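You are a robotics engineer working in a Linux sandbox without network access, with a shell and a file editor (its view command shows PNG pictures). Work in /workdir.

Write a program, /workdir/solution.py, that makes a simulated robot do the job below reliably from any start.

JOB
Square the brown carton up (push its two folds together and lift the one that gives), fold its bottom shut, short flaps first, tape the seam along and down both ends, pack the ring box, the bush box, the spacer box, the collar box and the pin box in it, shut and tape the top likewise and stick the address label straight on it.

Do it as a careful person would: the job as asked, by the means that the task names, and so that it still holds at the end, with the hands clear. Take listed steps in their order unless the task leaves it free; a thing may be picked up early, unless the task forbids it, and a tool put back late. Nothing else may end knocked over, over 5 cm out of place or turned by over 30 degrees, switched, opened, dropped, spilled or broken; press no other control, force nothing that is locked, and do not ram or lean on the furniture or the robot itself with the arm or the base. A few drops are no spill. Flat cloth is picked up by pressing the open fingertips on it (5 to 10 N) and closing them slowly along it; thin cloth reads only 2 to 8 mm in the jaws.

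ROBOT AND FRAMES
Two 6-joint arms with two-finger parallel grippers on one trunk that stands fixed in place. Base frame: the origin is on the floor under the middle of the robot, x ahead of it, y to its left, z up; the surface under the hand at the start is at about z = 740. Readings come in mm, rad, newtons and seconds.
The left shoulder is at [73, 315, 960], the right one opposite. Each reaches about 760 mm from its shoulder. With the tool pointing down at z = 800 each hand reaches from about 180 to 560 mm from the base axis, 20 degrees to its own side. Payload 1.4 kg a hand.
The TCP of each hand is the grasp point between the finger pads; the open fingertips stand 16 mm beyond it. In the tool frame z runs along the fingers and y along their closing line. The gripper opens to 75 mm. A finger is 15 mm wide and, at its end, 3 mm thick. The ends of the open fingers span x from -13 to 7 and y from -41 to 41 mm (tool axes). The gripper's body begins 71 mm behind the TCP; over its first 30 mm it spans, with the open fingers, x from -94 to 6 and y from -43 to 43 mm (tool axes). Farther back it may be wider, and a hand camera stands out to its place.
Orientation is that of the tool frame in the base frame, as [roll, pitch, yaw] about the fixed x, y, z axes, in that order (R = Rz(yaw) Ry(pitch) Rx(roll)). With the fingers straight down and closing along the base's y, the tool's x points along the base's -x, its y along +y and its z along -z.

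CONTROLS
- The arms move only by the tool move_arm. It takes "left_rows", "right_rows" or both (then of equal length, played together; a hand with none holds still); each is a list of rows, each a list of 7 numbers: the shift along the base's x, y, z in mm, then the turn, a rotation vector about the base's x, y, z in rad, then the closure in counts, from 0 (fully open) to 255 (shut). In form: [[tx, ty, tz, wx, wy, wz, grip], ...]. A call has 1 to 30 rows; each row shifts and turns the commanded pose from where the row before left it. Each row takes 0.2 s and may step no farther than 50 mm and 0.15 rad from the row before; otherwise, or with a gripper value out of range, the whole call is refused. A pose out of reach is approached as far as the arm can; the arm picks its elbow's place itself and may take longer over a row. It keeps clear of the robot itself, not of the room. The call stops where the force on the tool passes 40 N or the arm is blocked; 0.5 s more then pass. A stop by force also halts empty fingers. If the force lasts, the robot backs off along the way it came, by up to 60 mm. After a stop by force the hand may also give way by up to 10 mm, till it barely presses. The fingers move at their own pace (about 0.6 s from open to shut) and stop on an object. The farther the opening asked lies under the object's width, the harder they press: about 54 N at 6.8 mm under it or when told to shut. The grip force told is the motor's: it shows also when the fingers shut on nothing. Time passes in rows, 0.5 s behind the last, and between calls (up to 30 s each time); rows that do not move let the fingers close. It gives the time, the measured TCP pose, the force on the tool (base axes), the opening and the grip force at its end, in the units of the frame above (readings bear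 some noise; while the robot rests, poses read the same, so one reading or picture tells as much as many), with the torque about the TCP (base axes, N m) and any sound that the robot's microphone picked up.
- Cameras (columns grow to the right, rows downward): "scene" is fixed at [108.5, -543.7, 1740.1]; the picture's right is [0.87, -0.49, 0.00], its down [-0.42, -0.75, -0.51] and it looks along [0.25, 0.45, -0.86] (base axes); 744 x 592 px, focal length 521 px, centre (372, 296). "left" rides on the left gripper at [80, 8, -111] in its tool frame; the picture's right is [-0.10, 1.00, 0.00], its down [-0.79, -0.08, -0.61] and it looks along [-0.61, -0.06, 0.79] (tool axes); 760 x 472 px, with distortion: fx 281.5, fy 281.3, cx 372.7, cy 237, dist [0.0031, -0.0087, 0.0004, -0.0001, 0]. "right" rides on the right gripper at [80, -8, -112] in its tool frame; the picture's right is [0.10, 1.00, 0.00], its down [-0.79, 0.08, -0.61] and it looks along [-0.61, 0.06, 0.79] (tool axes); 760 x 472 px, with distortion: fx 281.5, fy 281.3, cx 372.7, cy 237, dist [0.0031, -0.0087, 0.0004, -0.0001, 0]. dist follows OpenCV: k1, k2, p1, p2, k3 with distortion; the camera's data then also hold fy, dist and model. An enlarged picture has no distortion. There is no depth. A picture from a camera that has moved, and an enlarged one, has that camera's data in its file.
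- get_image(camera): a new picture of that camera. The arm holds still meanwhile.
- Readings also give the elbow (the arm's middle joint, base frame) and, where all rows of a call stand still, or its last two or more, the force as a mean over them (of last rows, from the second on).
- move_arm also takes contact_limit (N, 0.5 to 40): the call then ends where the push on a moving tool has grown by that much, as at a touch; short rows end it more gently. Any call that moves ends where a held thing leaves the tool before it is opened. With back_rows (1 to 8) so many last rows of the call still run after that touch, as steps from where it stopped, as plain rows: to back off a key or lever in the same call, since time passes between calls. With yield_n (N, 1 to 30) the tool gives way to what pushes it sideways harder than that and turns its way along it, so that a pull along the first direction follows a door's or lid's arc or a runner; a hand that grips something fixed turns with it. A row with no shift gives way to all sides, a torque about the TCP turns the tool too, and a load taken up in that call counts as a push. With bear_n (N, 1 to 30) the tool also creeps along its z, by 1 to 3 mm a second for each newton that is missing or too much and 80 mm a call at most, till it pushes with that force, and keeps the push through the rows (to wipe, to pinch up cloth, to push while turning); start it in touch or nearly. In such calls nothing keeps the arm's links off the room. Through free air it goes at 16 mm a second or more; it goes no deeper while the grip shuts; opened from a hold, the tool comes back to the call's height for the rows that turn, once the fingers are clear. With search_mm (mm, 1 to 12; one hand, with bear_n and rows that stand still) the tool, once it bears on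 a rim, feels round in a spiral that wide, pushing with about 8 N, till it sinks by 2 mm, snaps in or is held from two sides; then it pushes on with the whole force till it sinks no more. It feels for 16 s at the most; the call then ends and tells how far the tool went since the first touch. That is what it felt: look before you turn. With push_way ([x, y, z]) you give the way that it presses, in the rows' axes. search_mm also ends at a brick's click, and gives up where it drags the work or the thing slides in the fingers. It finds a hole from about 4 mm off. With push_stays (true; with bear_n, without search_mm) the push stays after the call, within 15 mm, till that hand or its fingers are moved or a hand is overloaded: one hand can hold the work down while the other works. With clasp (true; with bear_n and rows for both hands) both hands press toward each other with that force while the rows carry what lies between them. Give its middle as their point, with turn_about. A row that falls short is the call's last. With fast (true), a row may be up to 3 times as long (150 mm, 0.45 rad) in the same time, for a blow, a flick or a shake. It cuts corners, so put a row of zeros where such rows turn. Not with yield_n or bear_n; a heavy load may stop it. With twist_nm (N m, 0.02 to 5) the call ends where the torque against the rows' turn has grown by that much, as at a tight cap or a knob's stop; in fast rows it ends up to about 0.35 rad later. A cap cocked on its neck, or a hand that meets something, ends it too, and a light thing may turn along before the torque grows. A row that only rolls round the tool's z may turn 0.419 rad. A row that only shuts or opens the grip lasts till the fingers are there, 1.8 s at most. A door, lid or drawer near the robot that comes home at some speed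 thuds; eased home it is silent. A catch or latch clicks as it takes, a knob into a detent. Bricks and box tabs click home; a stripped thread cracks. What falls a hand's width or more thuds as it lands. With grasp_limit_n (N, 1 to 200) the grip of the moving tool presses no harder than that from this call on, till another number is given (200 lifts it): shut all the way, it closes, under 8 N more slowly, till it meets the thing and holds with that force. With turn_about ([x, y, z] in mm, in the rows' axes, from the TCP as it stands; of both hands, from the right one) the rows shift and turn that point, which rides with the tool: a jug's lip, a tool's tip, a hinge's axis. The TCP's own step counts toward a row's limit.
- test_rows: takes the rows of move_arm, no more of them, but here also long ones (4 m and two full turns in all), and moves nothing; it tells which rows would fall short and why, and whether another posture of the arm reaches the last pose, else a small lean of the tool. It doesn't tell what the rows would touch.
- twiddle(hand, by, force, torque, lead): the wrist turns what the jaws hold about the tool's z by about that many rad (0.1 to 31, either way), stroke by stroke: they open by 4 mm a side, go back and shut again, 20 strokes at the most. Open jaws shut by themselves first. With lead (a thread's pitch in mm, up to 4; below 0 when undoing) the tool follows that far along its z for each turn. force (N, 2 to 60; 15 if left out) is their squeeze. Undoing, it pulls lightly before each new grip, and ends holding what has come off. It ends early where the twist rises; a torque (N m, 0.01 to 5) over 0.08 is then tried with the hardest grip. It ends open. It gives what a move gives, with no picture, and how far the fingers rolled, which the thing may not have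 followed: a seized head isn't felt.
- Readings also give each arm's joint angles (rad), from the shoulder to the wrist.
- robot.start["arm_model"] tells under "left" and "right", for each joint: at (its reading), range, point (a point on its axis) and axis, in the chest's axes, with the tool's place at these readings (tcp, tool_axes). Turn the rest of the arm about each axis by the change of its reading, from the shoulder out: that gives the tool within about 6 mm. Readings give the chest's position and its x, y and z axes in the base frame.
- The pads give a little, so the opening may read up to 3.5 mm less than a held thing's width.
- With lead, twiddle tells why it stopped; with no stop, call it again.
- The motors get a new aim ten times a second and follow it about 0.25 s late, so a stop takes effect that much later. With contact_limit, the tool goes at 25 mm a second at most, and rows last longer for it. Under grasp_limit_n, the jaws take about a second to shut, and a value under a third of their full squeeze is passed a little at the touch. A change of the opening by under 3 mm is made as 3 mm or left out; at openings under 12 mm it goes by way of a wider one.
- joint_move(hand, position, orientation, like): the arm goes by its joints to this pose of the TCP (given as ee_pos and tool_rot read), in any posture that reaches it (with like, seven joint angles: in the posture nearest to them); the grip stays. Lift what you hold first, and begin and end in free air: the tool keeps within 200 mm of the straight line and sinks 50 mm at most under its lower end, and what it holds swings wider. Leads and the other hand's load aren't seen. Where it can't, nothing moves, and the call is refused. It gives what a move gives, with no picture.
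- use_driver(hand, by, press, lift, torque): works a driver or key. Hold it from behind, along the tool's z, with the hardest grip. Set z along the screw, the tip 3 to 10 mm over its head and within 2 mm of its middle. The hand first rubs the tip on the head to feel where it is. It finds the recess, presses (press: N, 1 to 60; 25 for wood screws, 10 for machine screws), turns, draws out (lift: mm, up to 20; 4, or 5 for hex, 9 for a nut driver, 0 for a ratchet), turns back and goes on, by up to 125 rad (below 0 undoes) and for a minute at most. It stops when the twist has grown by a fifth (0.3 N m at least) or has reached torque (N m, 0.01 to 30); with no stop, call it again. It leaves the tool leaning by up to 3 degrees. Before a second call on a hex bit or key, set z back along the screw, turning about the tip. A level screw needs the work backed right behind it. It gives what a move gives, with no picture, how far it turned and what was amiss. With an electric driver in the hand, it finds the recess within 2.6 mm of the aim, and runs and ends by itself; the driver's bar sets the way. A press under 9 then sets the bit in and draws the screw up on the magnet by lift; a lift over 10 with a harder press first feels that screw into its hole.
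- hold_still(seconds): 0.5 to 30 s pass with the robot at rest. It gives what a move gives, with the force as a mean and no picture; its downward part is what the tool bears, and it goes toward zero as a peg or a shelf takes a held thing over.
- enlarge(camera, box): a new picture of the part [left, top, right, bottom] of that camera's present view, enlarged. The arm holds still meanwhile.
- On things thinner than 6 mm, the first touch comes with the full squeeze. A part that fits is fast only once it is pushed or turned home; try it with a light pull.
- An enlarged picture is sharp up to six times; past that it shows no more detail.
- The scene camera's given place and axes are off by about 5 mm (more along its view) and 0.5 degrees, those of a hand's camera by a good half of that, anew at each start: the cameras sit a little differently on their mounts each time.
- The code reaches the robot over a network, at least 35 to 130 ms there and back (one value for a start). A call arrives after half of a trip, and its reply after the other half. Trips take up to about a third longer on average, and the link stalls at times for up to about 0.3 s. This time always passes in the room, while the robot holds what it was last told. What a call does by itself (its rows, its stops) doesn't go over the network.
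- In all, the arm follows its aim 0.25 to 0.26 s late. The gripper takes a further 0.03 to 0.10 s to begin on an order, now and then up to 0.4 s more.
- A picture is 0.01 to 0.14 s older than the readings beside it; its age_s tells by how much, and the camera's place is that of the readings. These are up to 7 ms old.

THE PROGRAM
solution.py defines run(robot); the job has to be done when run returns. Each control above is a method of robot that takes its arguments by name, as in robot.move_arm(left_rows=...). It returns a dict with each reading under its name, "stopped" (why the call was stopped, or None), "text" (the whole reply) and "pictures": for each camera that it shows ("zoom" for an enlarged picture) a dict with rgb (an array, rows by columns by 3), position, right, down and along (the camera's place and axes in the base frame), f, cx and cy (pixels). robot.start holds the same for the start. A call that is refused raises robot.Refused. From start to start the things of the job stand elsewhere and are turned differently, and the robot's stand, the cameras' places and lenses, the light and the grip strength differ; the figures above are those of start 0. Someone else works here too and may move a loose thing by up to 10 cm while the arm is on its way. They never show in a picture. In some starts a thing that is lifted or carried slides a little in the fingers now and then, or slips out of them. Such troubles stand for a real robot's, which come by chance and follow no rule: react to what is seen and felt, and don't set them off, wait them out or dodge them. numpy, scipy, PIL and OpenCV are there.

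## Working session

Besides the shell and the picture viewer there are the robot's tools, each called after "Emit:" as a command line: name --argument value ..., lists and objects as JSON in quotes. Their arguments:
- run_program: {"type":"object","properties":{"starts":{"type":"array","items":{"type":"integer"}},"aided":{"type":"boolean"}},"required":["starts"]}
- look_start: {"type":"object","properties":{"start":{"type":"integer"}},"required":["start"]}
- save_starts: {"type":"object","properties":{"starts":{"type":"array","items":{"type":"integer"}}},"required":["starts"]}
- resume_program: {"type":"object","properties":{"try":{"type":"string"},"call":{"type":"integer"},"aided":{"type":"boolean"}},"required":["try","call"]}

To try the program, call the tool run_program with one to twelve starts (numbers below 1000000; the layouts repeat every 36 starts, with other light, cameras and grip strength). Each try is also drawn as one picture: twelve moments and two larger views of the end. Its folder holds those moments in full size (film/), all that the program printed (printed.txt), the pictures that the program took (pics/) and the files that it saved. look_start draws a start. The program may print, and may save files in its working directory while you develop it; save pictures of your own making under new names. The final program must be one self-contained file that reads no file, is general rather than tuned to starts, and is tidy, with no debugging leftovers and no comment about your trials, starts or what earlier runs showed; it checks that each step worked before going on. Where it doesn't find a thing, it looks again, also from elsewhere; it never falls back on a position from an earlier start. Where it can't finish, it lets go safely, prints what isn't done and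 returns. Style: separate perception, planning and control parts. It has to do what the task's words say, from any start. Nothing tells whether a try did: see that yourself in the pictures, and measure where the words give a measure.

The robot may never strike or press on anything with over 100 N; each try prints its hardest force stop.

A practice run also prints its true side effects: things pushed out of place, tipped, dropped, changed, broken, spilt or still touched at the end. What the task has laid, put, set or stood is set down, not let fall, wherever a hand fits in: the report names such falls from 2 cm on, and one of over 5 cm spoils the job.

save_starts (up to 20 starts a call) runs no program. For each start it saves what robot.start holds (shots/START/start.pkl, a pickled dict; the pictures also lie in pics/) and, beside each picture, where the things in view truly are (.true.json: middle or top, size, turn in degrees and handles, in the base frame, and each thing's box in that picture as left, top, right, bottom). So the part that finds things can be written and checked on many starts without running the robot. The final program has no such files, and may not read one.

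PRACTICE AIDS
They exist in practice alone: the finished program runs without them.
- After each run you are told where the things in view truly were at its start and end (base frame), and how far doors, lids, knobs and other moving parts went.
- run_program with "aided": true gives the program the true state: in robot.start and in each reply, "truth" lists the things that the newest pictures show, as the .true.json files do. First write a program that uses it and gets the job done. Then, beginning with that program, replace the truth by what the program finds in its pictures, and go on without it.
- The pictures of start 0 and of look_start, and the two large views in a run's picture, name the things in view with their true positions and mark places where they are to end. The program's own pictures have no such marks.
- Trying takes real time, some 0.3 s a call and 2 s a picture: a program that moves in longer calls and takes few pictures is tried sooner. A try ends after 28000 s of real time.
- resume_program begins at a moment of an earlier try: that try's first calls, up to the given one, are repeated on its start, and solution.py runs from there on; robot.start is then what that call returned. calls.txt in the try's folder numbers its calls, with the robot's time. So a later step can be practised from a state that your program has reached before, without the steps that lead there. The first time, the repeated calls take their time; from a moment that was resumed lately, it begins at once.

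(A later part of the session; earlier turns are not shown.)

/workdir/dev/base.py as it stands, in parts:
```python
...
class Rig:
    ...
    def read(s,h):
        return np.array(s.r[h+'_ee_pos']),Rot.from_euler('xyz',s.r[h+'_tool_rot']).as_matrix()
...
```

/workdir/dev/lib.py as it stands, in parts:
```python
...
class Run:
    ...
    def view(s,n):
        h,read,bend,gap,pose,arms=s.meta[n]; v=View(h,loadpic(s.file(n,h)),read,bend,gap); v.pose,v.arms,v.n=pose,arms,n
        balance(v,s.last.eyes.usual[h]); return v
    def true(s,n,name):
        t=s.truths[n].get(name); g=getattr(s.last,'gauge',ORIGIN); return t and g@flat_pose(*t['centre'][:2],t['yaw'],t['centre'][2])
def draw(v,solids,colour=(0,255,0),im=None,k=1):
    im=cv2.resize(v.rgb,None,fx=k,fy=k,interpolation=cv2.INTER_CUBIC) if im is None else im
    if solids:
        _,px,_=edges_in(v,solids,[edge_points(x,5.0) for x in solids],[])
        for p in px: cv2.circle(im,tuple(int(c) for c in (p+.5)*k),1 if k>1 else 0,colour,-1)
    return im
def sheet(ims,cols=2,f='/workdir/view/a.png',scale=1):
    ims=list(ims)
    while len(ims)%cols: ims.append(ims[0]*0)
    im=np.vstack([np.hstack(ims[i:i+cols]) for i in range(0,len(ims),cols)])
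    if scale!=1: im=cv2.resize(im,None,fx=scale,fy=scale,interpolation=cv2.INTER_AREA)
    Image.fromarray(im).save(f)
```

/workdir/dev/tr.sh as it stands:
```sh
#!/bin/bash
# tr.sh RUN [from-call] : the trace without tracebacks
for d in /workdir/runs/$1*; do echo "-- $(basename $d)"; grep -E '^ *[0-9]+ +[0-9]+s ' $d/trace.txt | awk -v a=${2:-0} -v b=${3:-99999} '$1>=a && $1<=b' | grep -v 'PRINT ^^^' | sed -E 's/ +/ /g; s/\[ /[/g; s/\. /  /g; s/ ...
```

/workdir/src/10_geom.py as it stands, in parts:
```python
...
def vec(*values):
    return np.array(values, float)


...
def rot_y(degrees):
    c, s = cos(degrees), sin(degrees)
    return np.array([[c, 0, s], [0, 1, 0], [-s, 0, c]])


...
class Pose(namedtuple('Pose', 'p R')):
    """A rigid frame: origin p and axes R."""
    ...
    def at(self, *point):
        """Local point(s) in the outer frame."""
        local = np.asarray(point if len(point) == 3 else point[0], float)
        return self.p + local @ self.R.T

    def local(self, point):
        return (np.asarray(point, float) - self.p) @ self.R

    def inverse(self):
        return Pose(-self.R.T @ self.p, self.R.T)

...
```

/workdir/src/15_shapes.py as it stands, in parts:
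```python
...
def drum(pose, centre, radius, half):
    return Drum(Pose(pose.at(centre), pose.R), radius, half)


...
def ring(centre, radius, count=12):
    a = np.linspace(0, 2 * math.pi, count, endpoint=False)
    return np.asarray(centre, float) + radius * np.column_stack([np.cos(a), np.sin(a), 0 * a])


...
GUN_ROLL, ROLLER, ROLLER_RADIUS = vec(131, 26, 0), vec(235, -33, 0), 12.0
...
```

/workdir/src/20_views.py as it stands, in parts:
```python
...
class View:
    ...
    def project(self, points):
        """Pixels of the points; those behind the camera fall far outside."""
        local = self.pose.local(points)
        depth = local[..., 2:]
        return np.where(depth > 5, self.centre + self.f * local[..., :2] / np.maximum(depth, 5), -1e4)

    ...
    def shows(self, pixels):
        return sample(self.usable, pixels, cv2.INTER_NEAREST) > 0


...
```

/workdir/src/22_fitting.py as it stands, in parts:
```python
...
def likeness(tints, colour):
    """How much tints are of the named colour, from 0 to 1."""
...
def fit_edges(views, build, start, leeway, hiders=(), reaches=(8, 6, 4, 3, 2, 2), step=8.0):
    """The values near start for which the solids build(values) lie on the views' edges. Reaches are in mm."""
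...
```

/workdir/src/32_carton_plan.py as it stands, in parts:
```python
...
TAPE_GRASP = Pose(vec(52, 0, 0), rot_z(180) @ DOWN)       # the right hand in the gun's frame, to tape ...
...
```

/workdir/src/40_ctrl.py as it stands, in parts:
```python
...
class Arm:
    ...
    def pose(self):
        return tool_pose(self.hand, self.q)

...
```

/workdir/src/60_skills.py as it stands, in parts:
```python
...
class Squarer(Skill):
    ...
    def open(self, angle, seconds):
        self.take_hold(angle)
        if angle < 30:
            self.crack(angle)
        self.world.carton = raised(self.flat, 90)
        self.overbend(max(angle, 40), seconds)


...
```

```bash
cd /workdir; cat src/32_carton_plan.py | sed -n 120,297p; grep -n "SEAM_AIM\|ROLLER_PUSH\|ROLLER_RADIUS" src/*.py | head -30
```

```text
    """The shut fingertips on the outside of the short flap at the hand's own end."""
    side, lean = SIDE[hand], np.interp(angle, (-75, 0, 110, 170), (68, 55, 42, 10))
    radius, off = np.interp(angle, (-90, 0, 90, 120, 160), (70, 62, 54, 54, 62)), 4.5 + out
    point = (aside * ramp(angle, 0, 60), side * (LENGTH / 2 - radius * sin(angle) + off * cos(angle)), radius * cos(angle) + off * sin(angle))
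    turn = rot_z(side * np.interp(angle, (-75, 0), (18, 0))) @ rot_y(-np.interp(angle, (-75, 0, 100), (0, 18, 0)))
    R = turn @ axes((0, -side * sin(lean), -cos(lean)), (0, side, 0))
    return rim @ placed(point, R, (np.interp(angle, (0, 90, 150), (-6, 3, 6)), 0, 16))


def short_entry(hand, rim, angle):
    """From where the hand comes up to that flap."""
    return short_pose(hand, rim, angle, 12).shifted(rim.R @ vec(0, SIDE[hand] * np.interp(angle, (-60, 0, 60), (32, 16, 25)), 0))


def short_exit(hand, rim):
    """The way by which it lets that flap spring back and comes off."""
    way = [short_pose(hand, rim, angle) for angle in np.linspace(175, 75, 7)]
    return way + [way[-1].shifted(rim.R @ vec(0, 80 * SIDE[hand], 50))]


def spread_pose(hand, rim, angle, inside=0.0, radius=None):
    """The shut fingertips on the inside of that flap, which leans outward by angle."""
    side, lean, off = SIDE[hand], np.interp(angle, (0, 130), (22, 38)), 3 + inside
    radius = radius or np.interp(angle, (0, 40), (72, 64))
    point = (0, side * (LENGTH / 2 + radius * sin(angle) - off * cos(angle)), radius * cos(angle) + off * sin(angle))
    return rim @ placed(point, axes((0, -side * sin(lean), -cos(lean)), (0, side, 0)), (3, 0, 16))


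def backing_pose(hand, rim, out):
    """The shut fingertips at the hinge of the hand's long flap, to back the carton."""
    side = SIDE[hand]
    turn, z = (rot_y(4), -7) if hand == 'left' else (rot_z(-35) @ rot_y(-35), CARD + 8)
    return rim @ placed((side * (WIDTH / 2 + out), 0, z), axes(turn @ vec(0, -side * sin(50), -cos(50)), (0, side, 0)), (3, 0, 16))


LONG_FLAP = {'left': 'far', 'right': 'near'}


def long_pose(hand, rim, angle, out=0.0):
    """The shut fingertips on the outside of the hand's long flap."""
    side, radius = SIDE[hand], np.interp(angle, (20, 70), (70, 62))
    off = out + (np.interp(angle, (0, 40), (13, 2)) if hand == 'left' else 3)
    lean = np.interp(angle, (0, 40), (12, 0)) if hand == 'left' else np.interp(angle, (0, 90), (25, 0))
    point = (side * (WIDTH / 2 - radius * sin(angle) + off * cos(angle)), side * 16, CARD + radius * cos(angle) + off * sin(angle))
    return rim @ placed(point, axes(rot_y(-lean) @ vec(0, -side * sin(50), -cos(50)), (0, side, 0)), (3, 0, 16))


def beside_goods(rim):
    """The rim's frame, shifted to where a push on a long flap does not turn the packed carton."""
    return rim.shifted(28 * rim.R[:, 1])


def long_exit(hand, rim):
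    return [long_pose(hand, rim, angle) for angle in np.linspace(90, 30, 5)] + [long_pose(hand, rim, 30, 20)]


def folding_sweep(carton, packed=False):
    rim, poses = carton.rim, {}
    for hand in SIDE:
        poses[hand] = ([backing_pose(hand, rim, 24), short_entry(hand, rim, -66 if packed else 0)]
                       + [short_pose(hand, rim, angle) for angle in (0, 60, 120, 175)]
                       + [long_pose(hand, beside_goods(rim) if packed else rim, *place) for place in ((0, 24), (40, 0), (95, 0))])
    return sweep(carton.solids(), **poses)


def spreading_sweep(carton):
    rim = carton.rim
    return sweep(carton.bent(left=-130, right=-130).solids(),
                 **{hand: [spread_pose(hand, rim, 0, 35, 115)] + [spread_pose(hand, rim, angle) for angle in (0, 70, 130)]
                    for hand in SIDE})


# ----------------------------------------------------------------------------- tape and label

TAPE_GRASP = Pose(vec(52, 0, 0), rot_z(180) @ DOWN)       # the right hand in the gun's frame, to tape ...
CARRY_GRASP = Pose(vec(10, 0, 0), DOWN)                   # ... and to lay the gun somewhere else
TAB = 53.0                                                # how far down the end walls the roller runs ...
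WALL = LENGTH / 2 + 2.7 + ROLLER_RADIUS                   # ... and its u there
SEAM_AIM = ROLLER_RADIUS - 8                              # the roller's z is aimed this low, so that it never hovers
START_LEAN, ROOF_AT, ROLLER_PUSH = -15.0, 25.0, 6.5
WAY_ON = ((-200, -25, -20), (-WALL, -TAB, START_LEAN), (-WALL, 18, START_LEAN), (0, 12, 0), (100, 12, 27), (142, 17, 50))
WAY_OFF = ((190, -10, 58), (200, 60, 45))
Taping = namedtuple('Taping', 'press lean')               # at the left end: the left hand's press and the gun's lean
EMPTY, FULL = Taping(13.0, 72.0), Taping(8.0, 62.0)       # the empty carton is lighter and stands taller


def end_run(taping):
    """The roller's places (u, z, lean) off the top of the left end and at the foot of its tab."""
    return (146, -14, taping.lean), (WALL, -TAB, taping.lean)


def gun_over(seam, u, z, lean):
    """The gun with its roller at (u, z) in the seam's frame and its handle leaning toward +u."""
    x, y = vec(-sin(lean), 0, -cos(lean)), vec(-cos(lean), 0, sin(lean))
    return seam @ placed((u, 0, z), np.column_stack([x, y, np.cross(x, y)]), ROLLER)


def roof_pose(seam, u, z):
    """The open left hand astride the seam."""
    return seam @ placed((ROOF_AT + u, 0, z), axes((-sin(48), 0, -cos(48)), (1, 0, 0)), (3, 0, 16))


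def taping_body(seam, u, z, lean):
    return Body('right', solve_arm('right', gun_over(seam, u, z, lean) @ TAPE_GRASP)[0], 20, gun_solids(TAPE_GRASP.inverse()))


def best_prop(seam, taping, faults=(0, 0)):
    """Where the left fingertips can hold the carton down while the gun runs down the left end, and the room there.

    The robot keeps the arms apart as they are sent, so their strain and their faults (left, right) count too."""
    on_tool = hand_points(10)
    solids = [solid for place in end_run(taping) for solid in body_solids(taping_body(seam, *place))]
    postures = [strained('right', gun_over(seam, *place) @ TAPE_GRASP, -push * seam.R[:, 0], TAPE_GRASP.local(ROLLER))
                for place, push in product(end_run(taping), (0, ROLLER_PUSH))]
    sent = [solid for q in postures for solid in arm_solids('right', q - faults[1], 20)]
    turns = ((-95, -45), (-95, 0), (-75, 45), (-55, 45), (-20, -45))
    options = [(lean / 6 + abs(w) * taping.press / 60, placed(seam.at(u, w, 0), rot_z(yaw) @ rot_y(-lean) @ DOWN @ rot_z(spin), TIP))
               for u, w, (yaw, spin), lean in product((20, 45, 70), (-45, -20, 0), turns, (35, 45, 55))]

    def room(pose):
        least = 2.5 * margin('left', [pose, pose.shifted(0, 0, 25)])
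        if least > 0:
            least = min(least, clearance(arm_points('left', solve_arm('left', pose)[0], on_tool), solids))
        if least > 0:
            least = min(least, clearance(arm_points('left', strained('left', pose, -taping.press * UP, TIP) - faults[0], on_tool), sent) - 8)
        return least

    return best_of(options, room, 24)


def taping_sweep(carton, taping):
    seam, way = carton.seam, WAY_ON + end_run(taping) + WAY_OFF
    out = (sweep(carton.solids(), hand_points(72), left=[roof_pose(seam, 0, z) for z in (0, 90)])
           | sweep(on_tool=body_points(taping_body(seam, *way[0])), right=[gun_over(seam, *place) @ TAPE_GRASP for place in way]))
    return out._replace(spare=min(out.spare, best_prop(seam, taping)[1])) if out.spare > 0 else out


def label_frame(carton):
    """Where the label goes: on the near flap, beside the tape."""
    return carton.seam @ Pose(vec(0, 42, 0), rot_z(180))


Pinch = namedtuple('Pinch', 'pitch skew')
PINCH_AT, PINCH_GAP = -44.0, 44.0
PEEL_WAY = ((-62, 8), (-90, 30), (-108, 70), (-108, 110))


def pinch_pose(label, x, z, pinch):
    """The left fingertips, one above the other, at the label's free end."""
    return label @ placed((x, 0, z), rot_y(pinch.pitch) @ rot_z(pinch.skew) @ axes((1, 0, 0), (0, 1, 0)), TIP)


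def peeling_line(label, pinch):
    around = pinch_pose(label, PINCH_AT, -2, pinch)
    return [pinch_pose(label, PINCH_AT - 38, -2, pinch), around] + [pinch_pose(label, x, z, pinch) for x, z in PEEL_WAY]


def best_pinch(label, solids):
    """How the left hand can best take the label from its feeder."""
    on_tool = hand_points(PINCH_GAP)
    options = [(skew / 10 + (pitch - 20) / 3, Pinch(pitch, skew)) for skew, pitch in product((0, 15, 28, 38, 45), (20, 26, 32, 38))]

    def room(pinch):
        postures = [solve_arm('left', pose) for pose in peeling_line(label, pinch)]
        return min(min(2.5 * spare, room_at('left', q, on_tool, solids)) for q, spare in postures)

    return best_of(options, room, 22)[0]


def dab_pose(label, x, z):
    """The right fingertips over the label."""
    return label @ placed((x, 0, z), rot_z(-22) @ axes((-sin(35), 0, -cos(35)), (1, 0, 0)), TIP)


def labelling_sweep(carton):
    label = label_frame(carton)
    return sweep(left=[pinch_pose(label, x, z, Pinch(28, 20)) for x, z in ((PINCH_AT, 70), (PINCH_AT, 8), (-100, 25))],
                 right=[dab_pose(label, x, z) for x, z in ((70, 50), (42, 0), (-38, 0))])
src/15_shapes.py:249:GUN_ROLL, ROLLER, ROLLER_RADIUS = vec(131, 26, 0), vec(235, -33, 0), 12.0
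src/15_shapes.py:256:            drum(gun, ROLLER, ROLLER_RADIUS, 28), block(gun, (65, -32, -29), (230, 0, -25)),
src/32_carton_plan.py:197:WALL = LENGTH / 2 + 2.7 + ROLLER_RADIUS                   # ... and its u there
src/32_carton_plan.py:198:SEAM_AIM = ROLLER_RADIUS - 8                              # the roller's z is aimed this low, so that it never hovers
src/32_carton_plan.py:199:START_LEAN, ROOF_AT, ROLLER_PUSH = -15.0, 25.0, 6.5
src/32_carton_plan.py:233:                for place, push in product(end_run(taping), (0, ROLLER_PUSH))]
src/60_skills.py:310:    def press_on(self, place, way, force=ROLLER_PUSH):
src/60_skills.py:338:            self.press_on((-WALL, -TAB, START_LEAN), (1, 0), 1.1 * ROLLER_PUSH)
src/60_skills.py:340:            self.roll((-WALL + 3, -12, START_LEAN), push=(1.1 * ROLLER_PUSH, 0))
src/60_skills.py:375:            self.press_on((-108, SEAM_AIM, -12), (0, -1))
src/60_skills.py:380:        self.anchor(2, SEAM_AIM + 2)
src/60_skills.py:381:        self.roll((-40, SEAM_AIM, -10), push=(0.5, -1.1 * ROLLER_PUSH))
src/60_skills.py:390:        self.roll((0, SEAM_AIM, 0), (60, SEAM_AIM, 15), (100, SEAM_AIM, 27), push=(0.5, -1.1 * ROLLER_PUSH), speed=45)
src/60_skills.py:391:        if abs(self.roller[2] - ROLLER_RADIUS) < 12:
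src/60_skills.py:392:            self.anchor(2, ROLLER_RADIUS)
src/60_skills.py:404:        self.roll((WALL, -TAB, lean), push=(-ROLLER_PUSH, 0))
```

```bash
cd /workdir; cat dev/tp.py; diff bak/src_1715/60_skills.py src/60_skills.py; python3 dev/tp.py 097 | cut -c1-330
```

```text
import glob,re,sys
# tp.py RUNPREFIX : one line for each pass of the tape gun
for d in sorted(glob.glob('/workdir/runs/%s*'%sys.argv[1])):
    L=open(d+'/trace.txt').read().split('\n'); out=None; step=''
    for l in L:
        m=re.sub(r'^ *\d+ +\d+s +','',l)
        if m.startswith('== '): step=m.split()[-1]
        if '> first_end' in m: out=[d.split('_')[-1],step,l.split()[0]]
        if out is None: continue
        if 'heard' in m: out.append(m.split('heard:')[1].replace(' ','').replace('rip','R').replace('snap','SNAP'))
        elif m.startswith('roll'): out.append('(%.0f %.0f %.0f)'%tuple(float(x) for x in m.split('[')[-1].rstrip(']').split()))
        elif m.startswith(('> round','> second')): out.append('||')
        elif m.startswith('> step'): out.append('<%s>'%m.split()[2])
        elif m.startswith('hold'): out.append('T'+m.split()[-1])
        elif m.startswith('PRINT') or m.startswith('> put'): print(' '.join(out),'=>',m[6:60] if m[0]=='P' else 'ok'); out=None
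273c273
<     def __init__(self, eyes, prop_force, aside):
---
>     def __init__(self, eyes, taping, aside):
275c275
<         self.eyes, self.seam, self.prop_force = eyes, self.world.carton.seam, prop_force
---
>         self.eyes, self.seam, self.taping = eyes, self.world.carton.seam, taping
295a296,297
>             if self.rig['left'].torque.any():
>                 self.mover.move(push={'left': pressing(-self.prop.down * UP)}, left=self.prop.pose)
330c332
<         self.mover.travel(right=self.hand(*ROLLER_WAY[0]), left=away)
---
>         self.mover.travel(right=self.hand(*WAY_ON[0]), left=away)
338c340
<             self.roll((-WALL + 3, -15, START_LEAN), push=(1.1 * ROLLER_PUSH, 0))
---
>             self.roll((-WALL + 3, -12, START_LEAN), push=(1.1 * ROLLER_PUSH, 0))
340c342
<             self.roll((-WALL - 3, -15, START_LEAN))
---
>             self.roll((-WALL - 3, -12, START_LEAN))
368c370
<         over = (-104, 20, START_LEAN)
---
>         over = (-107, 20, START_LEAN)
373c375
<             self.press_on((-105, SEAM_AIM, -12), (0, -1))
---
>             self.press_on((-108, SEAM_AIM, -12), (0, -1))
378c380,381
<         self.roll((-40, SEAM_AIM, -10), push=(0.5, -ROLLER_PUSH))
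---
>         self.anchor(2, SEAM_AIM + 2)
>         self.roll((-40, SEAM_AIM, -10), push=(0.5, -1.1 * ROLLER_PUSH))
387c390
<         self.roll((0, SEAM_AIM, 0), (60, SEAM_AIM, 15), (100, SEAM_AIM, 27), push=(0.5, -ROLLER_PUSH), speed=45)
---
>         self.roll((0, SEAM_AIM, 0), (60, SEAM_AIM, 15), (100, SEAM_AIM, 27), push=(0.5, -1.1 * ROLLER_PUSH), speed=45)
392c395,396
<         self.roll((104, 17, 28), (120, 17, 34), (142, 17, 50), (146, -14, END_LEAN), speed=45)
---
>         lean = self.taping.lean
>         self.roll((104, 17, 28), (120, 17, 34), WAY_ON[-1], end_run(self.taping)[0], speed=45)
394c398
<         pose, _ = best_prop(self.seam, self.prop_force)
---
>         pose, _ = best_prop(self.seam, self.taping, [self.rig[hand].fault[:6] for hand in SIDE])
396,398c400,402
<         self.prop = Prop(pose, self.prop_force, 0.35)
<         self.roll((138, -14, END_LEAN), rest=1)
<         self.press_on((WALL, -14, END_LEAN), (-1, 0))
---
>         self.prop = Prop(pose, self.taping.press, 0.35)
>         self.roll((138, -14, lean), rest=1)
>         self.press_on((WALL, -14, lean), (-1, 0))
400,401c404,405
<         self.roll((WALL, -TAB, END_LEAN), push=(-ROLLER_PUSH, 0))
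<         self.roll((WALL + 6, -TAB, END_LEAN))
---
>         self.roll((WALL, -TAB, lean), push=(-ROLLER_PUSH, 0))
>         self.roll((WALL + 6, -TAB, lean))
404c408
<         self.roll(*ROLLER_WAY[-2:], speed=80)
---
>         self.roll(*WAY_OFF, speed=80)
434c438
<         self.rig.jaws(left=26)
---
>         self.rig.jaws(left=PINCH_GAP)
start100 bottom 274 T91 (-132 1 -55) R (-135 1 -55) (-135 0 -55) R (-133 2 -22) (-136 4 -17) || (-105 0 20) R (-102 2 4) (-103 1 4) (-104 1 3) R,R (-45 -3 6) R,R,R,R (100 -0 8) || R (148 1 -15) (141 -0 -14) (130 3 -16) (132 2 -14) R (131 2 -15) R (130 4 -51) (139 3 -54) SNAP (203 -0 57) => ok
start100 top 601 => tape the top: the tape gun has shifted in the fingers
start100 top 640 T90 (-136 -2 -57) R (-133 -1 -58) (-134 -1 -55) SNAP,R (-133 -1 -20) (-136 2 -20) || (-106 -2 19) R (-104 -7 13) (-105 -7 13) (-104 -7 13) R,R (-47 -10 13) R,SNAP,R,R (106 -8 13) || (148 1 -18) (141 -1 -17) (137 0 -18) (134 1 -18) R (136 1 -18) R (134 2 -53) (141 4 -55) SNAP (204 -0 55) => tape the top: the tape
start100 top 731 T90 R (-135 0 -54) (-135 -0 -55) (-135 -1 -55) R (-132 2 -23) (-137 3 -19) || (-106 -2 19) R (-103 -1 8) (-103 -1 8) (-104 -1 7) R,R (-45 -5 7) R,R,R,R,R (102 -2 7) || (147 2 -17) (140 1 -16) (131 2 -15) (135 2 -16) R (135 2 -16) R,SNAP,R (133 1 -55) (137 4 -53) SNAP (201 1 55) => ok
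start103 bottom 256 T90 (-134 -1 -52) R (-135 -1 -54) (-133 -2 -54) R (-133 1 -20) (-138 -0 -13) || (-107 -0 21) R (-104 -1 7) (-104 -1 7) (-105 -2 7) R (-47 -5 8) R,R,R,R,R (100 -3 10) || (146 -1 -17) (142 -4 -14) (132 -0 -14) (133 -0 -14) R (127 0 -14) R (125 5 -54) (136 6 -56) SNAP (204 -2 58) => ok
start105 bottom 261 T91 (-131 1 -59) (-134 0 -59) (-134 0 -59) R (-133 -1 -25) (-136 2 -23) || (-106 -2 16) R (-103 -2 6) (-104 -2 7) (-104 -3 6) R (-48 -5 7) R R,R,R (100 -4 9) || R (147 -1 -18) (138 -1 -18) => tape the bottom: out of reach
start105 bottom 355 T91 (-132 2 -57) (-134 0 -57) (-135 -0 -57) (-134 2 -25) (-136 2 -18) (-144 2 -20) <-8> (-146 1 -53) (-136 1 -58) (-135 0 -59) (-134 0 -59) (-133 1 -25) (-136 2 -18) (-145 1 -19) <16> (-145 -0 -53) (-135 1 -56) (-134 0 -56) (-134 -0 -56) R (-132 2 -24) (-137 2 -19) || (-103 -0 17) SNAP,R (-102 -2 9) (-103 -2 
start105 bottom 468 T91 (-132 0 -56) (-134 0 -56) (-134 -0 -56) R (-134 0 -22) (-136 2 -17) || (-103 0 18) SNAP,R (-102 -1 8) (-103 -1 8) (-103 -1 8) R,R (-47 -4 8) SNAP (-199 1 34) => tape the bottom: the tape does not take
start105 bottom 539 T91 (-131 1 -56) (-134 1 -56) (-133 -0 -57) R (-133 2 -23) (-136 2 -19) || (-103 -0 17) SNAP,R (-104 -3 10) (-104 -3 9) (-104 -2 9) (-47 -4 10) SNAP (-199 0 34) => tape the bottom: the tape does not take
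start105 bottom 611 T91 (-131 2 -57) (-136 1 -57) (-134 1 -58) (-132 1 -21) (-137 3 -20) (-145 3 -20) <-8> (-147 2 -53) (-136 0 -56) (-135 1 -57) (-134 1 -57) (-134 1 -23) (-136 2 -15) (-146 2 -22) <16> (-147 0 -53) (-135 0 -55) (-136 0 -55) (-134 1 -56) R (-132 2 -23) (-137 3 -19) || (-104 0 19) (-104 -0 9) (-104 0 7) (-104 -0 
start105 bottom 745 T91 (-131 2 -54) (-135 0 -56) (-135 0 -55) R (-134 1 -22) (-136 2 -17) || (-103 -0 19) R (-103 -1 9) (-104 -1 8) (-104 -0 8) R,R (-45 -4 9) R,R,R,R (105 -2 8) || (149 -0 -15) (141 -2 -12) (126 4 -17) => tape the bottom: stopped in row 3 (left hand): the arm
start77 bottom 269 T90 (-131 1 -57) (-135 -0 -57) (-132 -1 -57) R (-132 1 -22) (-137 2 -19) || (-106 1 13) R (-104 -2 11) (-105 -2 10) (-105 -2 10) R,R (-50 -6 10) R,R,R,R (100 -5 11) || (146 1 -17) (140 0 -18) (133 2 -17) R (133 0 -18) (131 2 -19) R (129 4 -56) (138 2 -58) SNAP (201 0 56) => ok
start77 top 578 T91 (-135 4 -58) R (-134 3 -57) (-134 2 -57) SNAP,R (-133 3 -22) (-135 3 -19) || (-106 1 16) R (-105 -2 10) (-106 -2 10) (-106 -3 10) R,R (-48 -5 10) R,R,R,R (102 -2 9) || (145 3 -17) (140 0 -18) (135 2 -18) R (134 2 -18) (134 1 -18) R (134 0 -53) (137 3 -55) SNAP (200 2 56) => ok
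start87 bottom 324 T90 (-133 -0 -55) (-134 -1 -57) (-132 -2 -56) R (-133 1 -24) (-137 2 -17) || (-105 -1 15) R (-105 -4 14) (-105 -4 12) (-106 -4 12) R,R (-49 -6 12) R,R,R,R (100 -6 12) || (147 -1 -16) (140 -0 -16) (132 1 -16) (133 1 -16) R (129 3 -17) R (127 5 -54) (139 4 -56) SNAP (203 0 56) => ok
start87 top 633 => tape the top: stopped in row 30 (right hand): the arm 
start87 top 670 T90 (-132 3 -58) R (-134 2 -58) (-134 2 -57) SNAP,R (-132 2 -21) (-137 1 -18) || (-106 -1 18) R (-104 -3 10) (-104 -3 10) (-105 -3 10) R (-47 -6 11) R,R,R,R (100 -5 11) || (145 1 -16) (137 1 -17) R (130 2 -16) (134 2 -17) (134 2 -16) R (135 0 -51) (138 4 -53) SNAP (201 1 57) => ok
start92 bottom 331 T90 (-133 -0 -56) (-136 -1 -55) (-132 0 -54) R (-132 0 -20) (-136 2 -20) || (-103 -2 20) R (-103 -2 9) (-104 -2 9) (-104 -2 9) R,R (-46 -5 9) R,R,R,R (102 -4 11) || (148 -1 -14) (141 -1 -14) (132 1 -14) (132 0 -13) R (130 1 -14) R (128 4 -52) (140 4 -56) SNAP (202 -1 58) => ok
start96 bottom 267 T91 (-131 0 -56) (-134 -0 -56) (-134 -0 -56) R (-133 2 -24) (-136 2 -18) || (-103 -1 18) R (-103 -3 11) (-102 -3 10) (-103 -3 10) R,R (-47 -7 12) R,R,R,R (101 -6 12) || (148 -0 -16) (141 -1 -16) (133 2 -17) (130 2 -17) R (130 3 -18) R (129 5 -56) (138 4 -56) SNAP (203 -1 56) => ok
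start96 top 593 T90 (-135 -0 -56) R (-135 -1 -56) (-134 -1 -56) SNAP,R (-132 -0 -22) (-136 1 -20) || (-105 -1 17) R (-105 -6 13) (-106 -6 13) (-106 -6 13) R,R (-50 -10 14) R,R,SNAP (102 -12 16) || R (146 -2 -18) (138 -2 -15) (136 -1 -17) (134 -1 -17) R (135 -1 -17) R (134 2 -52) (138 1 -54) SNAP (201 -1 57) => tape the top: the 
start96 top 684 T90 (-135 0 -56) R (-134 -2 -56) (-135 -2 -56) SNAP,R (-134 0 -23) (-136 2 -19) || (-106 0 16) R (-104 -2 10) (-105 -3 10) (-105 -2 9) R,R (-49 -9 10) R,R,R,R (99 -9 12) || (145 -1 -18) (138 -1 -17) (134 -1 -18) (133 -1 -18) R (135 -0 -19) R (134 1 -52) SNAP,R (137 0 -52) SNAP (200 -1 55) => ok
start97 bottom 297 T90 (-137 -1 -55) (-135 1 -57) (-134 1 -57) R (-134 2 -22) (-136 4 -17) || (-104 1 18) R (-104 -3 12) (-105 -3 12) (-105 -3 12) R,R (-52 -7 13) R,R,R,R (101 -6 14) || (148 -0 -17) (140 0 -16) (134 0 -16) R (135 0 -16) (130 1 -16) R (127 4 -55) (139 6 -59) SNAP (201 0 57) => ok
start97 top 630 T90 (-136 -2 -53) R (-134 -2 -53) (-133 -2 -54) SNAP,R (-134 2 -21) (-136 -0 -13) || (-106 -2 22) (-103 -2 10) R (-103 -2 10) (-104 -3 10) R,R (-45 -6 10) R,R,R,R (105 -3 10) || (149 -0 -14) (142 -1 -15) (134 -0 -15) R (135 0 -15) (134 -0 -14) R (132 2 -49) (141 4 -52) SNAP (202 0 58) => ok
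```

```bash
cd /workdir; cat dev/lib.py; W=170 dev/tr.sh 099_start119 248 275; W=170 dev/tr.sh 099_start119 615 680 | grep -v "^ *[0-9]* *[0-9]*s *move" | head -60
```

```text
import glob,json
from PIL import Image
for _f in sorted(glob.glob('/workdir/src/*.py')): exec(compile(open(_f).read(),_f,'exec'))
LAST=99;RESUME=''
exec(open('/workdir/dev/dev.py').read())
def loadpic(f):
    p=json.load(open(f[:-4]+'.json')); p['rgb']=np.array(Image.open(f).convert('RGB')); return p
class Run:
    def __init__(s,name):
        d=glob.glob('/workdir/runs/%s'%name if 'start' in name else '/workdir/runs/%s_*'%name); assert len(d)==1,d
        s.dir=d[0]; s.log=pickle.load(open(s.dir+'/log.pkl','rb')); s.meta=loads(s.log['views']); s.fits=loads(s.log['fits']); s.K=loads(s.log['static']) if s.log['static'] else {}
        s.truths=s.log['truths']; s.calls={c[0]:c for c in s.log['calls']}; s.last=s.job(10**6) if s.log['states'] else None; s.first=min(s.calls)-1
    def job(s,n):
        ks=[k for k in s.log['states'] if k<=n] or [min(s.log['states'])]; return loads(s.log['states'][max(ks)],dict(s.K,ROBOT=None))[0]
    def file(s,n,cam='*'):
        F=sorted((f for f in glob.glob(s.dir+'/pics/*.png') if f.endswith(('left.png','right.png'))),key=lambda f:int(f.split('/')[-1].split('_')[0]))
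        return dict(zip(sorted(s.meta)[::-1],F[::-1]))[n]
    def view(s,n):
        h,read,bend,gap,pose,arms=s.meta[n]; v=View(h,loadpic(s.file(n,h)),read,bend,gap); v.pose,v.arms,v.n=pose,arms,n
        balance(v,s.last.eyes.usual[h]); return v
    def true(s,n,name):
        t=s.truths[n].get(name); g=getattr(s.last,'gauge',ORIGIN); return t and g@flat_pose(*t['centre'][:2],t['yaw'],t['centre'][2])
def draw(v,solids,colour=(0,255,0),im=None,k=1):
    im=cv2.resize(v.rgb,None,fx=k,fy=k,interpolation=cv2.INTER_CUBIC) if im is None else im
    if solids:
        _,px,_=edges_in(v,solids,[edge_points(x,5.0) for x in solids],[])
        for p in px: cv2.circle(im,tuple(int(c) for c in (p+.5)*k),1 if k>1 else 0,colour,-1)
    return im
def sheet(ims,cols=2,f='/workdir/view/a.png',scale=1):
    ims=list(ims)
    while len(ims)%cols: ims.append(ims[0]*0)
    im=np.vstack([np.hstack(ims[i:i+cols]) for i in range(0,len(ims),cols)])
    if scale!=1: im=cv2.resize(im,None,fx=scale,fy=scale,interpolation=cv2.INTER_AREA)
    Image.fromarray(im).save(f)
-- 099_start119
 261 472s red tape gun [343.9 -402.6 769 ] -89
 261 472s > pick right lean 0 gap 54 [343.9 -402.6 769 ]/-89 4.0 [360.9 -502.3 769 ]
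 266 484s gap 21.8
 266 484s > first_end
 271 494s PRINT tape the bottom: the tape gun has shifted in the fingers
 271 494s > recover
 271 494s > put right lean 0 gap 54 [350 -400 769.]/-90
-- 099_start119
 628 1149s red tape gun [343.2 -399.8 769 ] -91
 628 1149s > pick right lean 0 gap 54 [343.2 -399.8 769 ]/-91 4.0 [356.7 -500 769 ]
 633 1161s gap 21.8
 633 1161s > first_end
 638 1172s PRINT tape the top: the tape gun has shifted in the fingers
 638 1172s > recover
 638 1172s > put right lean 0 gap 54 [350 -400 769.]/-90
 651 1195s carton [434.4 -89.6 33.2] z 794 up 1.00 shear -2.1 l=95 r=98 n=58 f=52 fit 0.89 moved [-3.2 2.8 0.1] err [-0.4 -0.6 1.9] | bb=90 lb=90 rb=90 bt=52 ft=53 lt=88 
 651 1195s > set_flaps
 667 1234s red tape gun [345.3 -407.3 769 ] -89
 667 1234s > pick right lean 0 gap 54 [345.3 -407.3 769 ]/-89 4.0 [361.9 -507.1 769 ]
 673 1247s gap 21.8
 673 1247s > first_end
 678 1259s PRINT tape the top: the tape gun has shifted in the fingers
 678 1259s > recover
 678 1259s > put right lean 0 gap 54 [350 -400 769.]/-90
```

```bash
cd /workdir; cat src/50_moves.py src/30_plan.py
```

```text
# =============================================================================
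# Control: moves that know the room
# =============================================================================

ASIDE = vec(-45, 10, 95, 45, 88, 50)        # a posture out of the other hand's way


def pressing(force, tool_point=TIP):
    return lambda pose: wrench(pose, force, tool_point)


class Mover:
    """Moves the arms among the things on the table."""

    def __init__(self, rig, world):
        self.rig, self.world = rig, world

    def around(self, hand, *left_out):
        """What a hand has to keep clear of."""
        return self.world.solids(*left_out) + body_solids(self.rig[OTHER[hand]].body)

    def travel(self, **goals):
        """Take free hands to their goals by ways that touch nothing."""
        rig = self.rig
        for hand in goals:
            if not rig[hand].homed:
                rig.home(hand)
        postures = {hand: solve_arm(hand, goal)[0] for hand, goal in goals.items()}
        if len(goals) == 2:
            ways = {hand: plan_way(rig[hand].body, q, self.world.solids()) for hand, q in postures.items()}
            if all(ways.values()) and self.keep_apart(ways):
                return self.check(rig.swing(**ways))
        for hand in sorted(goals, key=lambda hand: -room_at(hand, postures[hand], body_points(rig[hand].body), self.around(hand))):
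            way = self.way(hand, postures[hand])
            if not way and len(goals) == 1 and not rig[OTHER[hand]].torque.any():
                self.check(rig.swing(**{OTHER[hand]: self.way(OTHER[hand], ASIDE) or [rig[OTHER[hand]].body.q]}))
                way = self.way(hand, postures[hand])
            if not way:
                raise Trouble('no free way for the %s hand' % hand)
            self.check(rig.swing(**{hand: way}))

    def way(self, hand, posture):
        body, solids = self.rig[hand].body, self.around(hand)
        return plan_way(body, posture, solids) or plan_way(body, posture, solids, 10.0)

    def keep_apart(self, ways):
        """Whether the arms stay apart if they go their ways at once."""
        lines = {}
        for hand, way in ways.items():
            body = self.rig[hand].body
            lines[hand] = [body._replace(q=q) for a, b in zip([body.q] + way, way) for q in joint_line(a, b)]
        on_tool = body_points(lines['left'][0])
        for share in np.linspace(0, 0.999, 14):
            left, right = (lines[hand][int(share * len(lines[hand]))] for hand in SIDE)
            if clearance(arm_points('left', left.q, on_tool), body_solids(right)) < 35:
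                return False
        return True

    def move(self, *arguments, **routes):
        self.check(self.rig.move(*arguments, **routes))

    def check(self, went_through):
        if not went_through:
            raise Stopped(self.rig.stopped)

    def stand_aside(self, *hands):
        self.travel(**{hand: tool_pose(hand, ASIDE) for hand in hands})

    def back_off(self, hand):
        """Take a hand away from whatever it is close to."""
        arm, solids = self.rig[hand], self.around(hand)
        on_tool = body_points(arm.body)

        def room(pose):
            q, spare = solve_arm(hand, pose)
            return min(room_at(hand, q, on_tool, solids), 25) + 3 * min(spare - 2, 0)

        if room(arm.aim) < 20:
            ways = [unit(way) for way in product((-1, 0, 1), (-1, 0, 1), (0, 1)) if any(way)] + [-arm.aim.R[:, 2]]
            way = max(ways, key=lambda way: sum(room(arm.aim.shifted(far * way)) for far in (8, 16, 30, 50)) - 3 * way @ arm.aim.R[:, 2])
            self.rig.move(50, **{hand: arm.aim.shifted(50 * way)})

    def recover(self):
        """Get both hands into free air and in step with the robot's command."""
        for hand in SIDE:
            self.back_off(hand)
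        for hand in SIDE:
            if not self.rig[hand].homed:
                self.rig.home(hand)

    def carry(self, path):
        """Clasp the carton's end walls between the hands and take it along the path."""
        rig, carton = self.rig, self.world.carton
        clasps = {}
        for hand in SIDE:
            clasps[hand], room = best_clasp(hand, carton, path, self.world.solids('carton'))
            if room < -12:
                raise Trouble('the %s hand cannot clasp the carton' % hand)

        def both(*frames, off=0.0):
            return {hand: [frame @ off_wall(hand, clasp, off) for frame in frames] for hand, clasp in clasps.items()}

        def squeezing(hand):
            inward = clasps[hand].R.T @ vec(0, -SIDE[hand] * SQUEEZE, 0)
            return lambda pose: wrench(pose, pose.R @ inward + 0.6 * UP, TIP)

        push = {hand: squeezing(hand) for hand in SIDE}
        rig.jaws(left=CLASP_GAP, right=CLASP_GAP)
        self.travel(**{hand: poses[0] for hand, poses in both(path[0], off=28).items()})
        self.move(60, **both(path[0], off=7))
        rig.settle(*SIDE)
        self.move(30, push=push, rest=2, **both(path[0]))
        self.move(85, 25, push=push, **both(*path[1:-1]))
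        self.move(35, 20, push=push, **both(path[-1]))
        self.world.carton = carton.at(path[-1])
        self.move(30, rest=1, **both(path[-1], off=3))
        self.move(80, **both(path[-1], off=28))


# =============================================================================
# Planning: free space and ways through it
# =============================================================================

Body = namedtuple('Body', 'hand q gap carried')        # carried: solids in the tool frame


def body_points(body):
    return np.vstack([hand_points(body.gap)] + [solid.points(20.0) for solid in body.carried])


def body_solids(body):
    tool = tool_pose(body.hand, body.q)
    return arm_solids(body.hand, body.q, body.gap) + [solid._replace(pose=tool @ solid.pose) for solid in body.carried]


def room_at(hand, q, on_tool, solids):
    """How far the arm is from the solids and the table, and its hand from the shoulders."""
    points = arm_points(hand, q, on_tool)
    return min(clearance(points, solids), points[:, 2].min() - TABLE, clearance(points[:len(on_tool)], SHOULDERS))


def margin(hand, poses):
    return min(solve_arm(hand, pose)[1] for pose in poses)


def joint_span(q0, q1):
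    """Roughly how far any part of the arm moves between two postures (mm)."""
    return float(np.abs(q1 - q0) @ vec(8, 7, 6, 4, 3.5, 2.5))


def joint_line(q0, q1, step=30.0):
    count = int(joint_span(q0, q1) / step) + 1
    return [q0 + (q1 - q0) * (i + 1) / count for i in range(count)]


def plan_way(body, goal, solids, wanted=28.0):
    """Postures from the body's to the goal posture that keep clear of the solids, or None."""
    hand, start, on_tool = body.hand, body.q, body_points(body)
    ends = [(q, room_at(hand, q, on_tool, solids) - 2) for q in (start, goal)]

    def free(q):
        needed = min([wanted] + [room + 0.08 * joint_span(q, end) for end, room in ends])
        return room_at(hand, q, on_tool, solids) >= needed

    def passable(q0, q1):
        line = joint_line(q0, q1)
        return all(free(q) for q in line[2::5] + [q for i, q in enumerate(line) if i % 5 != 2])

    if passable(start, goal):
        return [goal]
    dice = np.random.default_rng(0)
    trees = [[(start, [start])], [(goal, [goal])]]
    for attempt in range(900):
        grown, other = trees[attempt % 2], trees[1 - attempt % 2]
        spread = 0.4 + attempt / 150
        q = start + (goal - start) * dice.uniform(-0.1, 1.1) if attempt % 4 < 2 else grown[dice.integers(len(grown))][0]
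        q = q + spread * (dice.normal(size=6) * vec(12, 14, 16, 18, 10, 10) - vec(0, 10, 0, 0, 0, 0))
        q = np.clip(q, np.maximum(LIMITS[:, 0] + 8, vec(-80, -25, 35, -90, 0, -120)), LIMITS[:, 1] - 8)
        near, trail = min(grown, key=lambda node: joint_span(node[0], q))
        if not free(q) or not passable(near, q):
            continue
        grown.append((q, trail + [q]))
        for end, rest in sorted(other, key=lambda node: joint_span(node[0], q))[:2]:
            if passable(q, end):
                way = trail + [q] + rest[::-1]
                return shortened(way[::-1] if attempt % 2 else way, passable)[1:]
    return None


def shortened(way, passable):
    """The way with its corners cut wherever that is passable."""
    for _ in range(2):
        way = [q for a, b in zip(way, way[1:]) for q in (a, (a + b) / 2)] + way[-1:]
        out, i = way[:1], 0
        while i < len(way) - 1:
            i = next(j for j in range(len(way) - 1, i, -1) if j == i + 1 or passable(way[i], way[j]))
            out.append(way[i])
        way = out[::-1]
    return way


class Sweep(namedtuple('Sweep', 'spare points')):
    """The space that a step takes, and the least room (mm) that the robot itself leaves for it."""

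    def __or__(self, other):
        return Sweep(min(self.spare, other.spare), np.vstack([self.points, other.points]))

    def room(self, solids):
        return min(self.spare, clearance(self.points, solids))


def sweep(solids=(), on_tool=None, **poses):
    """The sweep of the solids and of the hands at their poses."""
    on_tool = hand_points(20) if on_tool is None else on_tool
    room, points = math.inf, [solid.points(22.0) for solid in solids]
    for hand, line in poses.items():
        for pose in line:
            q, spare = solve_arm(hand, pose)
            room = min(room, 2.5 * spare, clearance(pose.at(on_tool), SHOULDERS))
            points.append(arm_points(hand, q, on_tool))
    return Sweep(room, np.vstack(points))


def best_of(options, judge, enough):
    """The option (cost, choice) for which judge(choice), up to enough, is most above the cost; and that judgement."""
    best = (-math.inf, None, -math.inf)
    for cost, choice in sorted(options, key=lambda option: option[0]):
        if enough - cost <= best[0]:
            break
        worth = judge(choice)
        best = max(best, (min(worth, enough) - cost, choice, worth), key=lambda option: option[0])
    return best[1:]


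Lens = namedtuple('Lens', 'mount f')


def lookout(body, camera, points, facing, solids, distance, shunned=()):
    """A tool pose, quick to get to, from which the hand's camera sees the points; it keeps from the shunned eyes."""
    middle, options = points.mean(axis=0), []
    for azimuth, elevation, scale in product(range(0, 360, 20), (30, 42, 54, 66, 80), (0.8, 1.0, 1.25)):
        way = rot_z(azimuth) @ vec(cos(elevation), 0, sin(elevation))
        eye, seen = middle + scale * distance * way, None
        for roll in range(0, 360, 30):
            pose = Pose(eye, axes(-way, UP) @ rot_z(roll) @ rot_x(-22))
            q, spare = solve_arm(body.hand, pose @ camera.mount.inverse())
            if spare > 6:
                if seen is None:
                    sight = (eye - points) / np.linalg.norm(eye - points, axis=1, keepdims=True)
                    seen = ramp((sight * facing).sum(axis=1), 0.1, 0.55) * ~hidden(eye, points, solids)
                local = pose.local(points)
                column, row = (camera.f * local[:, :2] / np.maximum(local[:, 2:], 1)).T
                shown = (np.abs(column) < 350) & (row > -225) & (row < np.clip(np.abs(column) - 150, -55, 80))
                cost = joint_span(body.q, q) / 45 + 8 * scale + sum(max(0, 40 - norm(eye - other) / 5) for other in shunned)
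                options.append((cost - 100 * (seen * shown).mean(), q))
    on_tool = body_points(body)
    q, room = best_of(options, lambda q: 5 * room_at(body.hand, q, on_tool, solids), 200)
    if room < 50:
        raise Trouble('the %s hand finds no place to look from' % body.hand)
    return tool_pose(body.hand, q)
```

```bash
cd /workdir; cat > /tmp/sh.py <<'E'
exec(open('/workdir/dev/lib.py').read())
ims=[]
def vals(view,tool,hold):
    def hub(values):
        return [drum(tool @ (hold @ Pose(vec(values[0], 0, 0), rot_y(values[1]))).inverse(), GUN_ROLL, 37.5, 27)]
    values = fit_edges([view], hub, (0, 0), (8, 10), reaches=(6, 4, 3, 2, 1.5, 1.5), step=3.0)
    inside, outside = (view.project(hub(values)[0].pose.at(ring((0, 0, 27), radius, 60))) for radius in (31, 45))
    red = [likeness(view.tints.at(pixels[view.shows(pixels)]), 'red').mean() for pixels in (inside, outside)]
    return values,red,hub(values),hub((0,0))
import re
for run in ['099_start119','099_start100','099_start92','099_start134','099_start103','099_start105']:
    r=Run(run)
    for l in open(r.dir+'/trace.txt'):
        if '> first_end' in l:
            n0=int(l.split()[0]); n=min(k for k in r.meta if k>n0)
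            v=r.view(n); tool=v.pose@r.last.eyes.lenses['right'].mount.inverse()
            values,red,h,h0=vals(v,tool,TAPE_GRASP)
            t=r.true(n,'red tape gun') if n in r.truths else None
            print(run,n,np.round(values,1),np.round(red,2), t and np.round(tool.local(t.p),1))
            if run in('099_start119','099_start100') and len(ims)<9: ims.append(draw(v,h0,(0,0,255),draw(v,h)))
sheet(ims,3,scale=0.7)
E
python3 /tmp/sh.py
```

```text
099_start119 271 [-8.9 -5.4] [0.  0.1] [ 37.8 -14.4  24. ]
099_start119 318 [-8.1 -2.4] [1. 0.] [ 41.7 -14.7  -9.5]
099_start119 638 [9.9 5.5] [0.3 0.1] [ 42.8 -17.2  -2.3]
099_start119 678 [-7.2 -2.1] [1. 0.] [ 41.2 -18.   -4.4]
099_start119 717 [-7.9 -1.6] [1. 0.] [ 40.7 -18.1  -5.9]
099_start100 295 [-0.9  4.7] [1. 0.] [ 32.3 -12.2   4.1]
099_start100 334 [-3.   1.3] [1. 0.] [ 31.8 -11.8   2.6]
099_start100 423 [-3.5 -0. ] [1. 0.] [ 32.8 -12.1   0. ]
099_start100 492 [-3.2 -0.4] [1. 0.] [ 32.  -11.6   0.3]
099_start100 838 [-5.8  0.7] [1. 0.] [ 34.9 -14.7   2.7]
099_start92 330 [-6.5 -0.2] [1. 0.] [ 41.6 -10.9  -7.5]
099_start92 422 [-9.  -2.1] [1. 0.] [ 41.4 -10.9  -7.3]
099_start92 728 [-7.7 -0.3] [1. 0.] [ 44.3 -12.7  -7. ]
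099_start134 347 [2.8 3.3] [1. 0.] [28.2 -8.1  1.3]
099_start134 703 [3.9 4.1] [1. 0.] [ 28.1 -10.1   3.1]
099_start134 798 [1.7 3.3] [1. 0.] [ 28.6 -10.1   2.4]
099_start103 313 [-2.5 -0.8] [1. 0.] [ 37.2 -13.3  -2.7]
099_start103 634 [-6.1 -2.5] [1. 0.] [ 42.  -15.4  -6.4]
099_start105 617 [0.9 1.7] [1. 0.] [33.2 -8.5 -6.1]
099_start105 949 [1.4 1.9] [1. 0.] [ 33.3 -12.9  -5.1]
```

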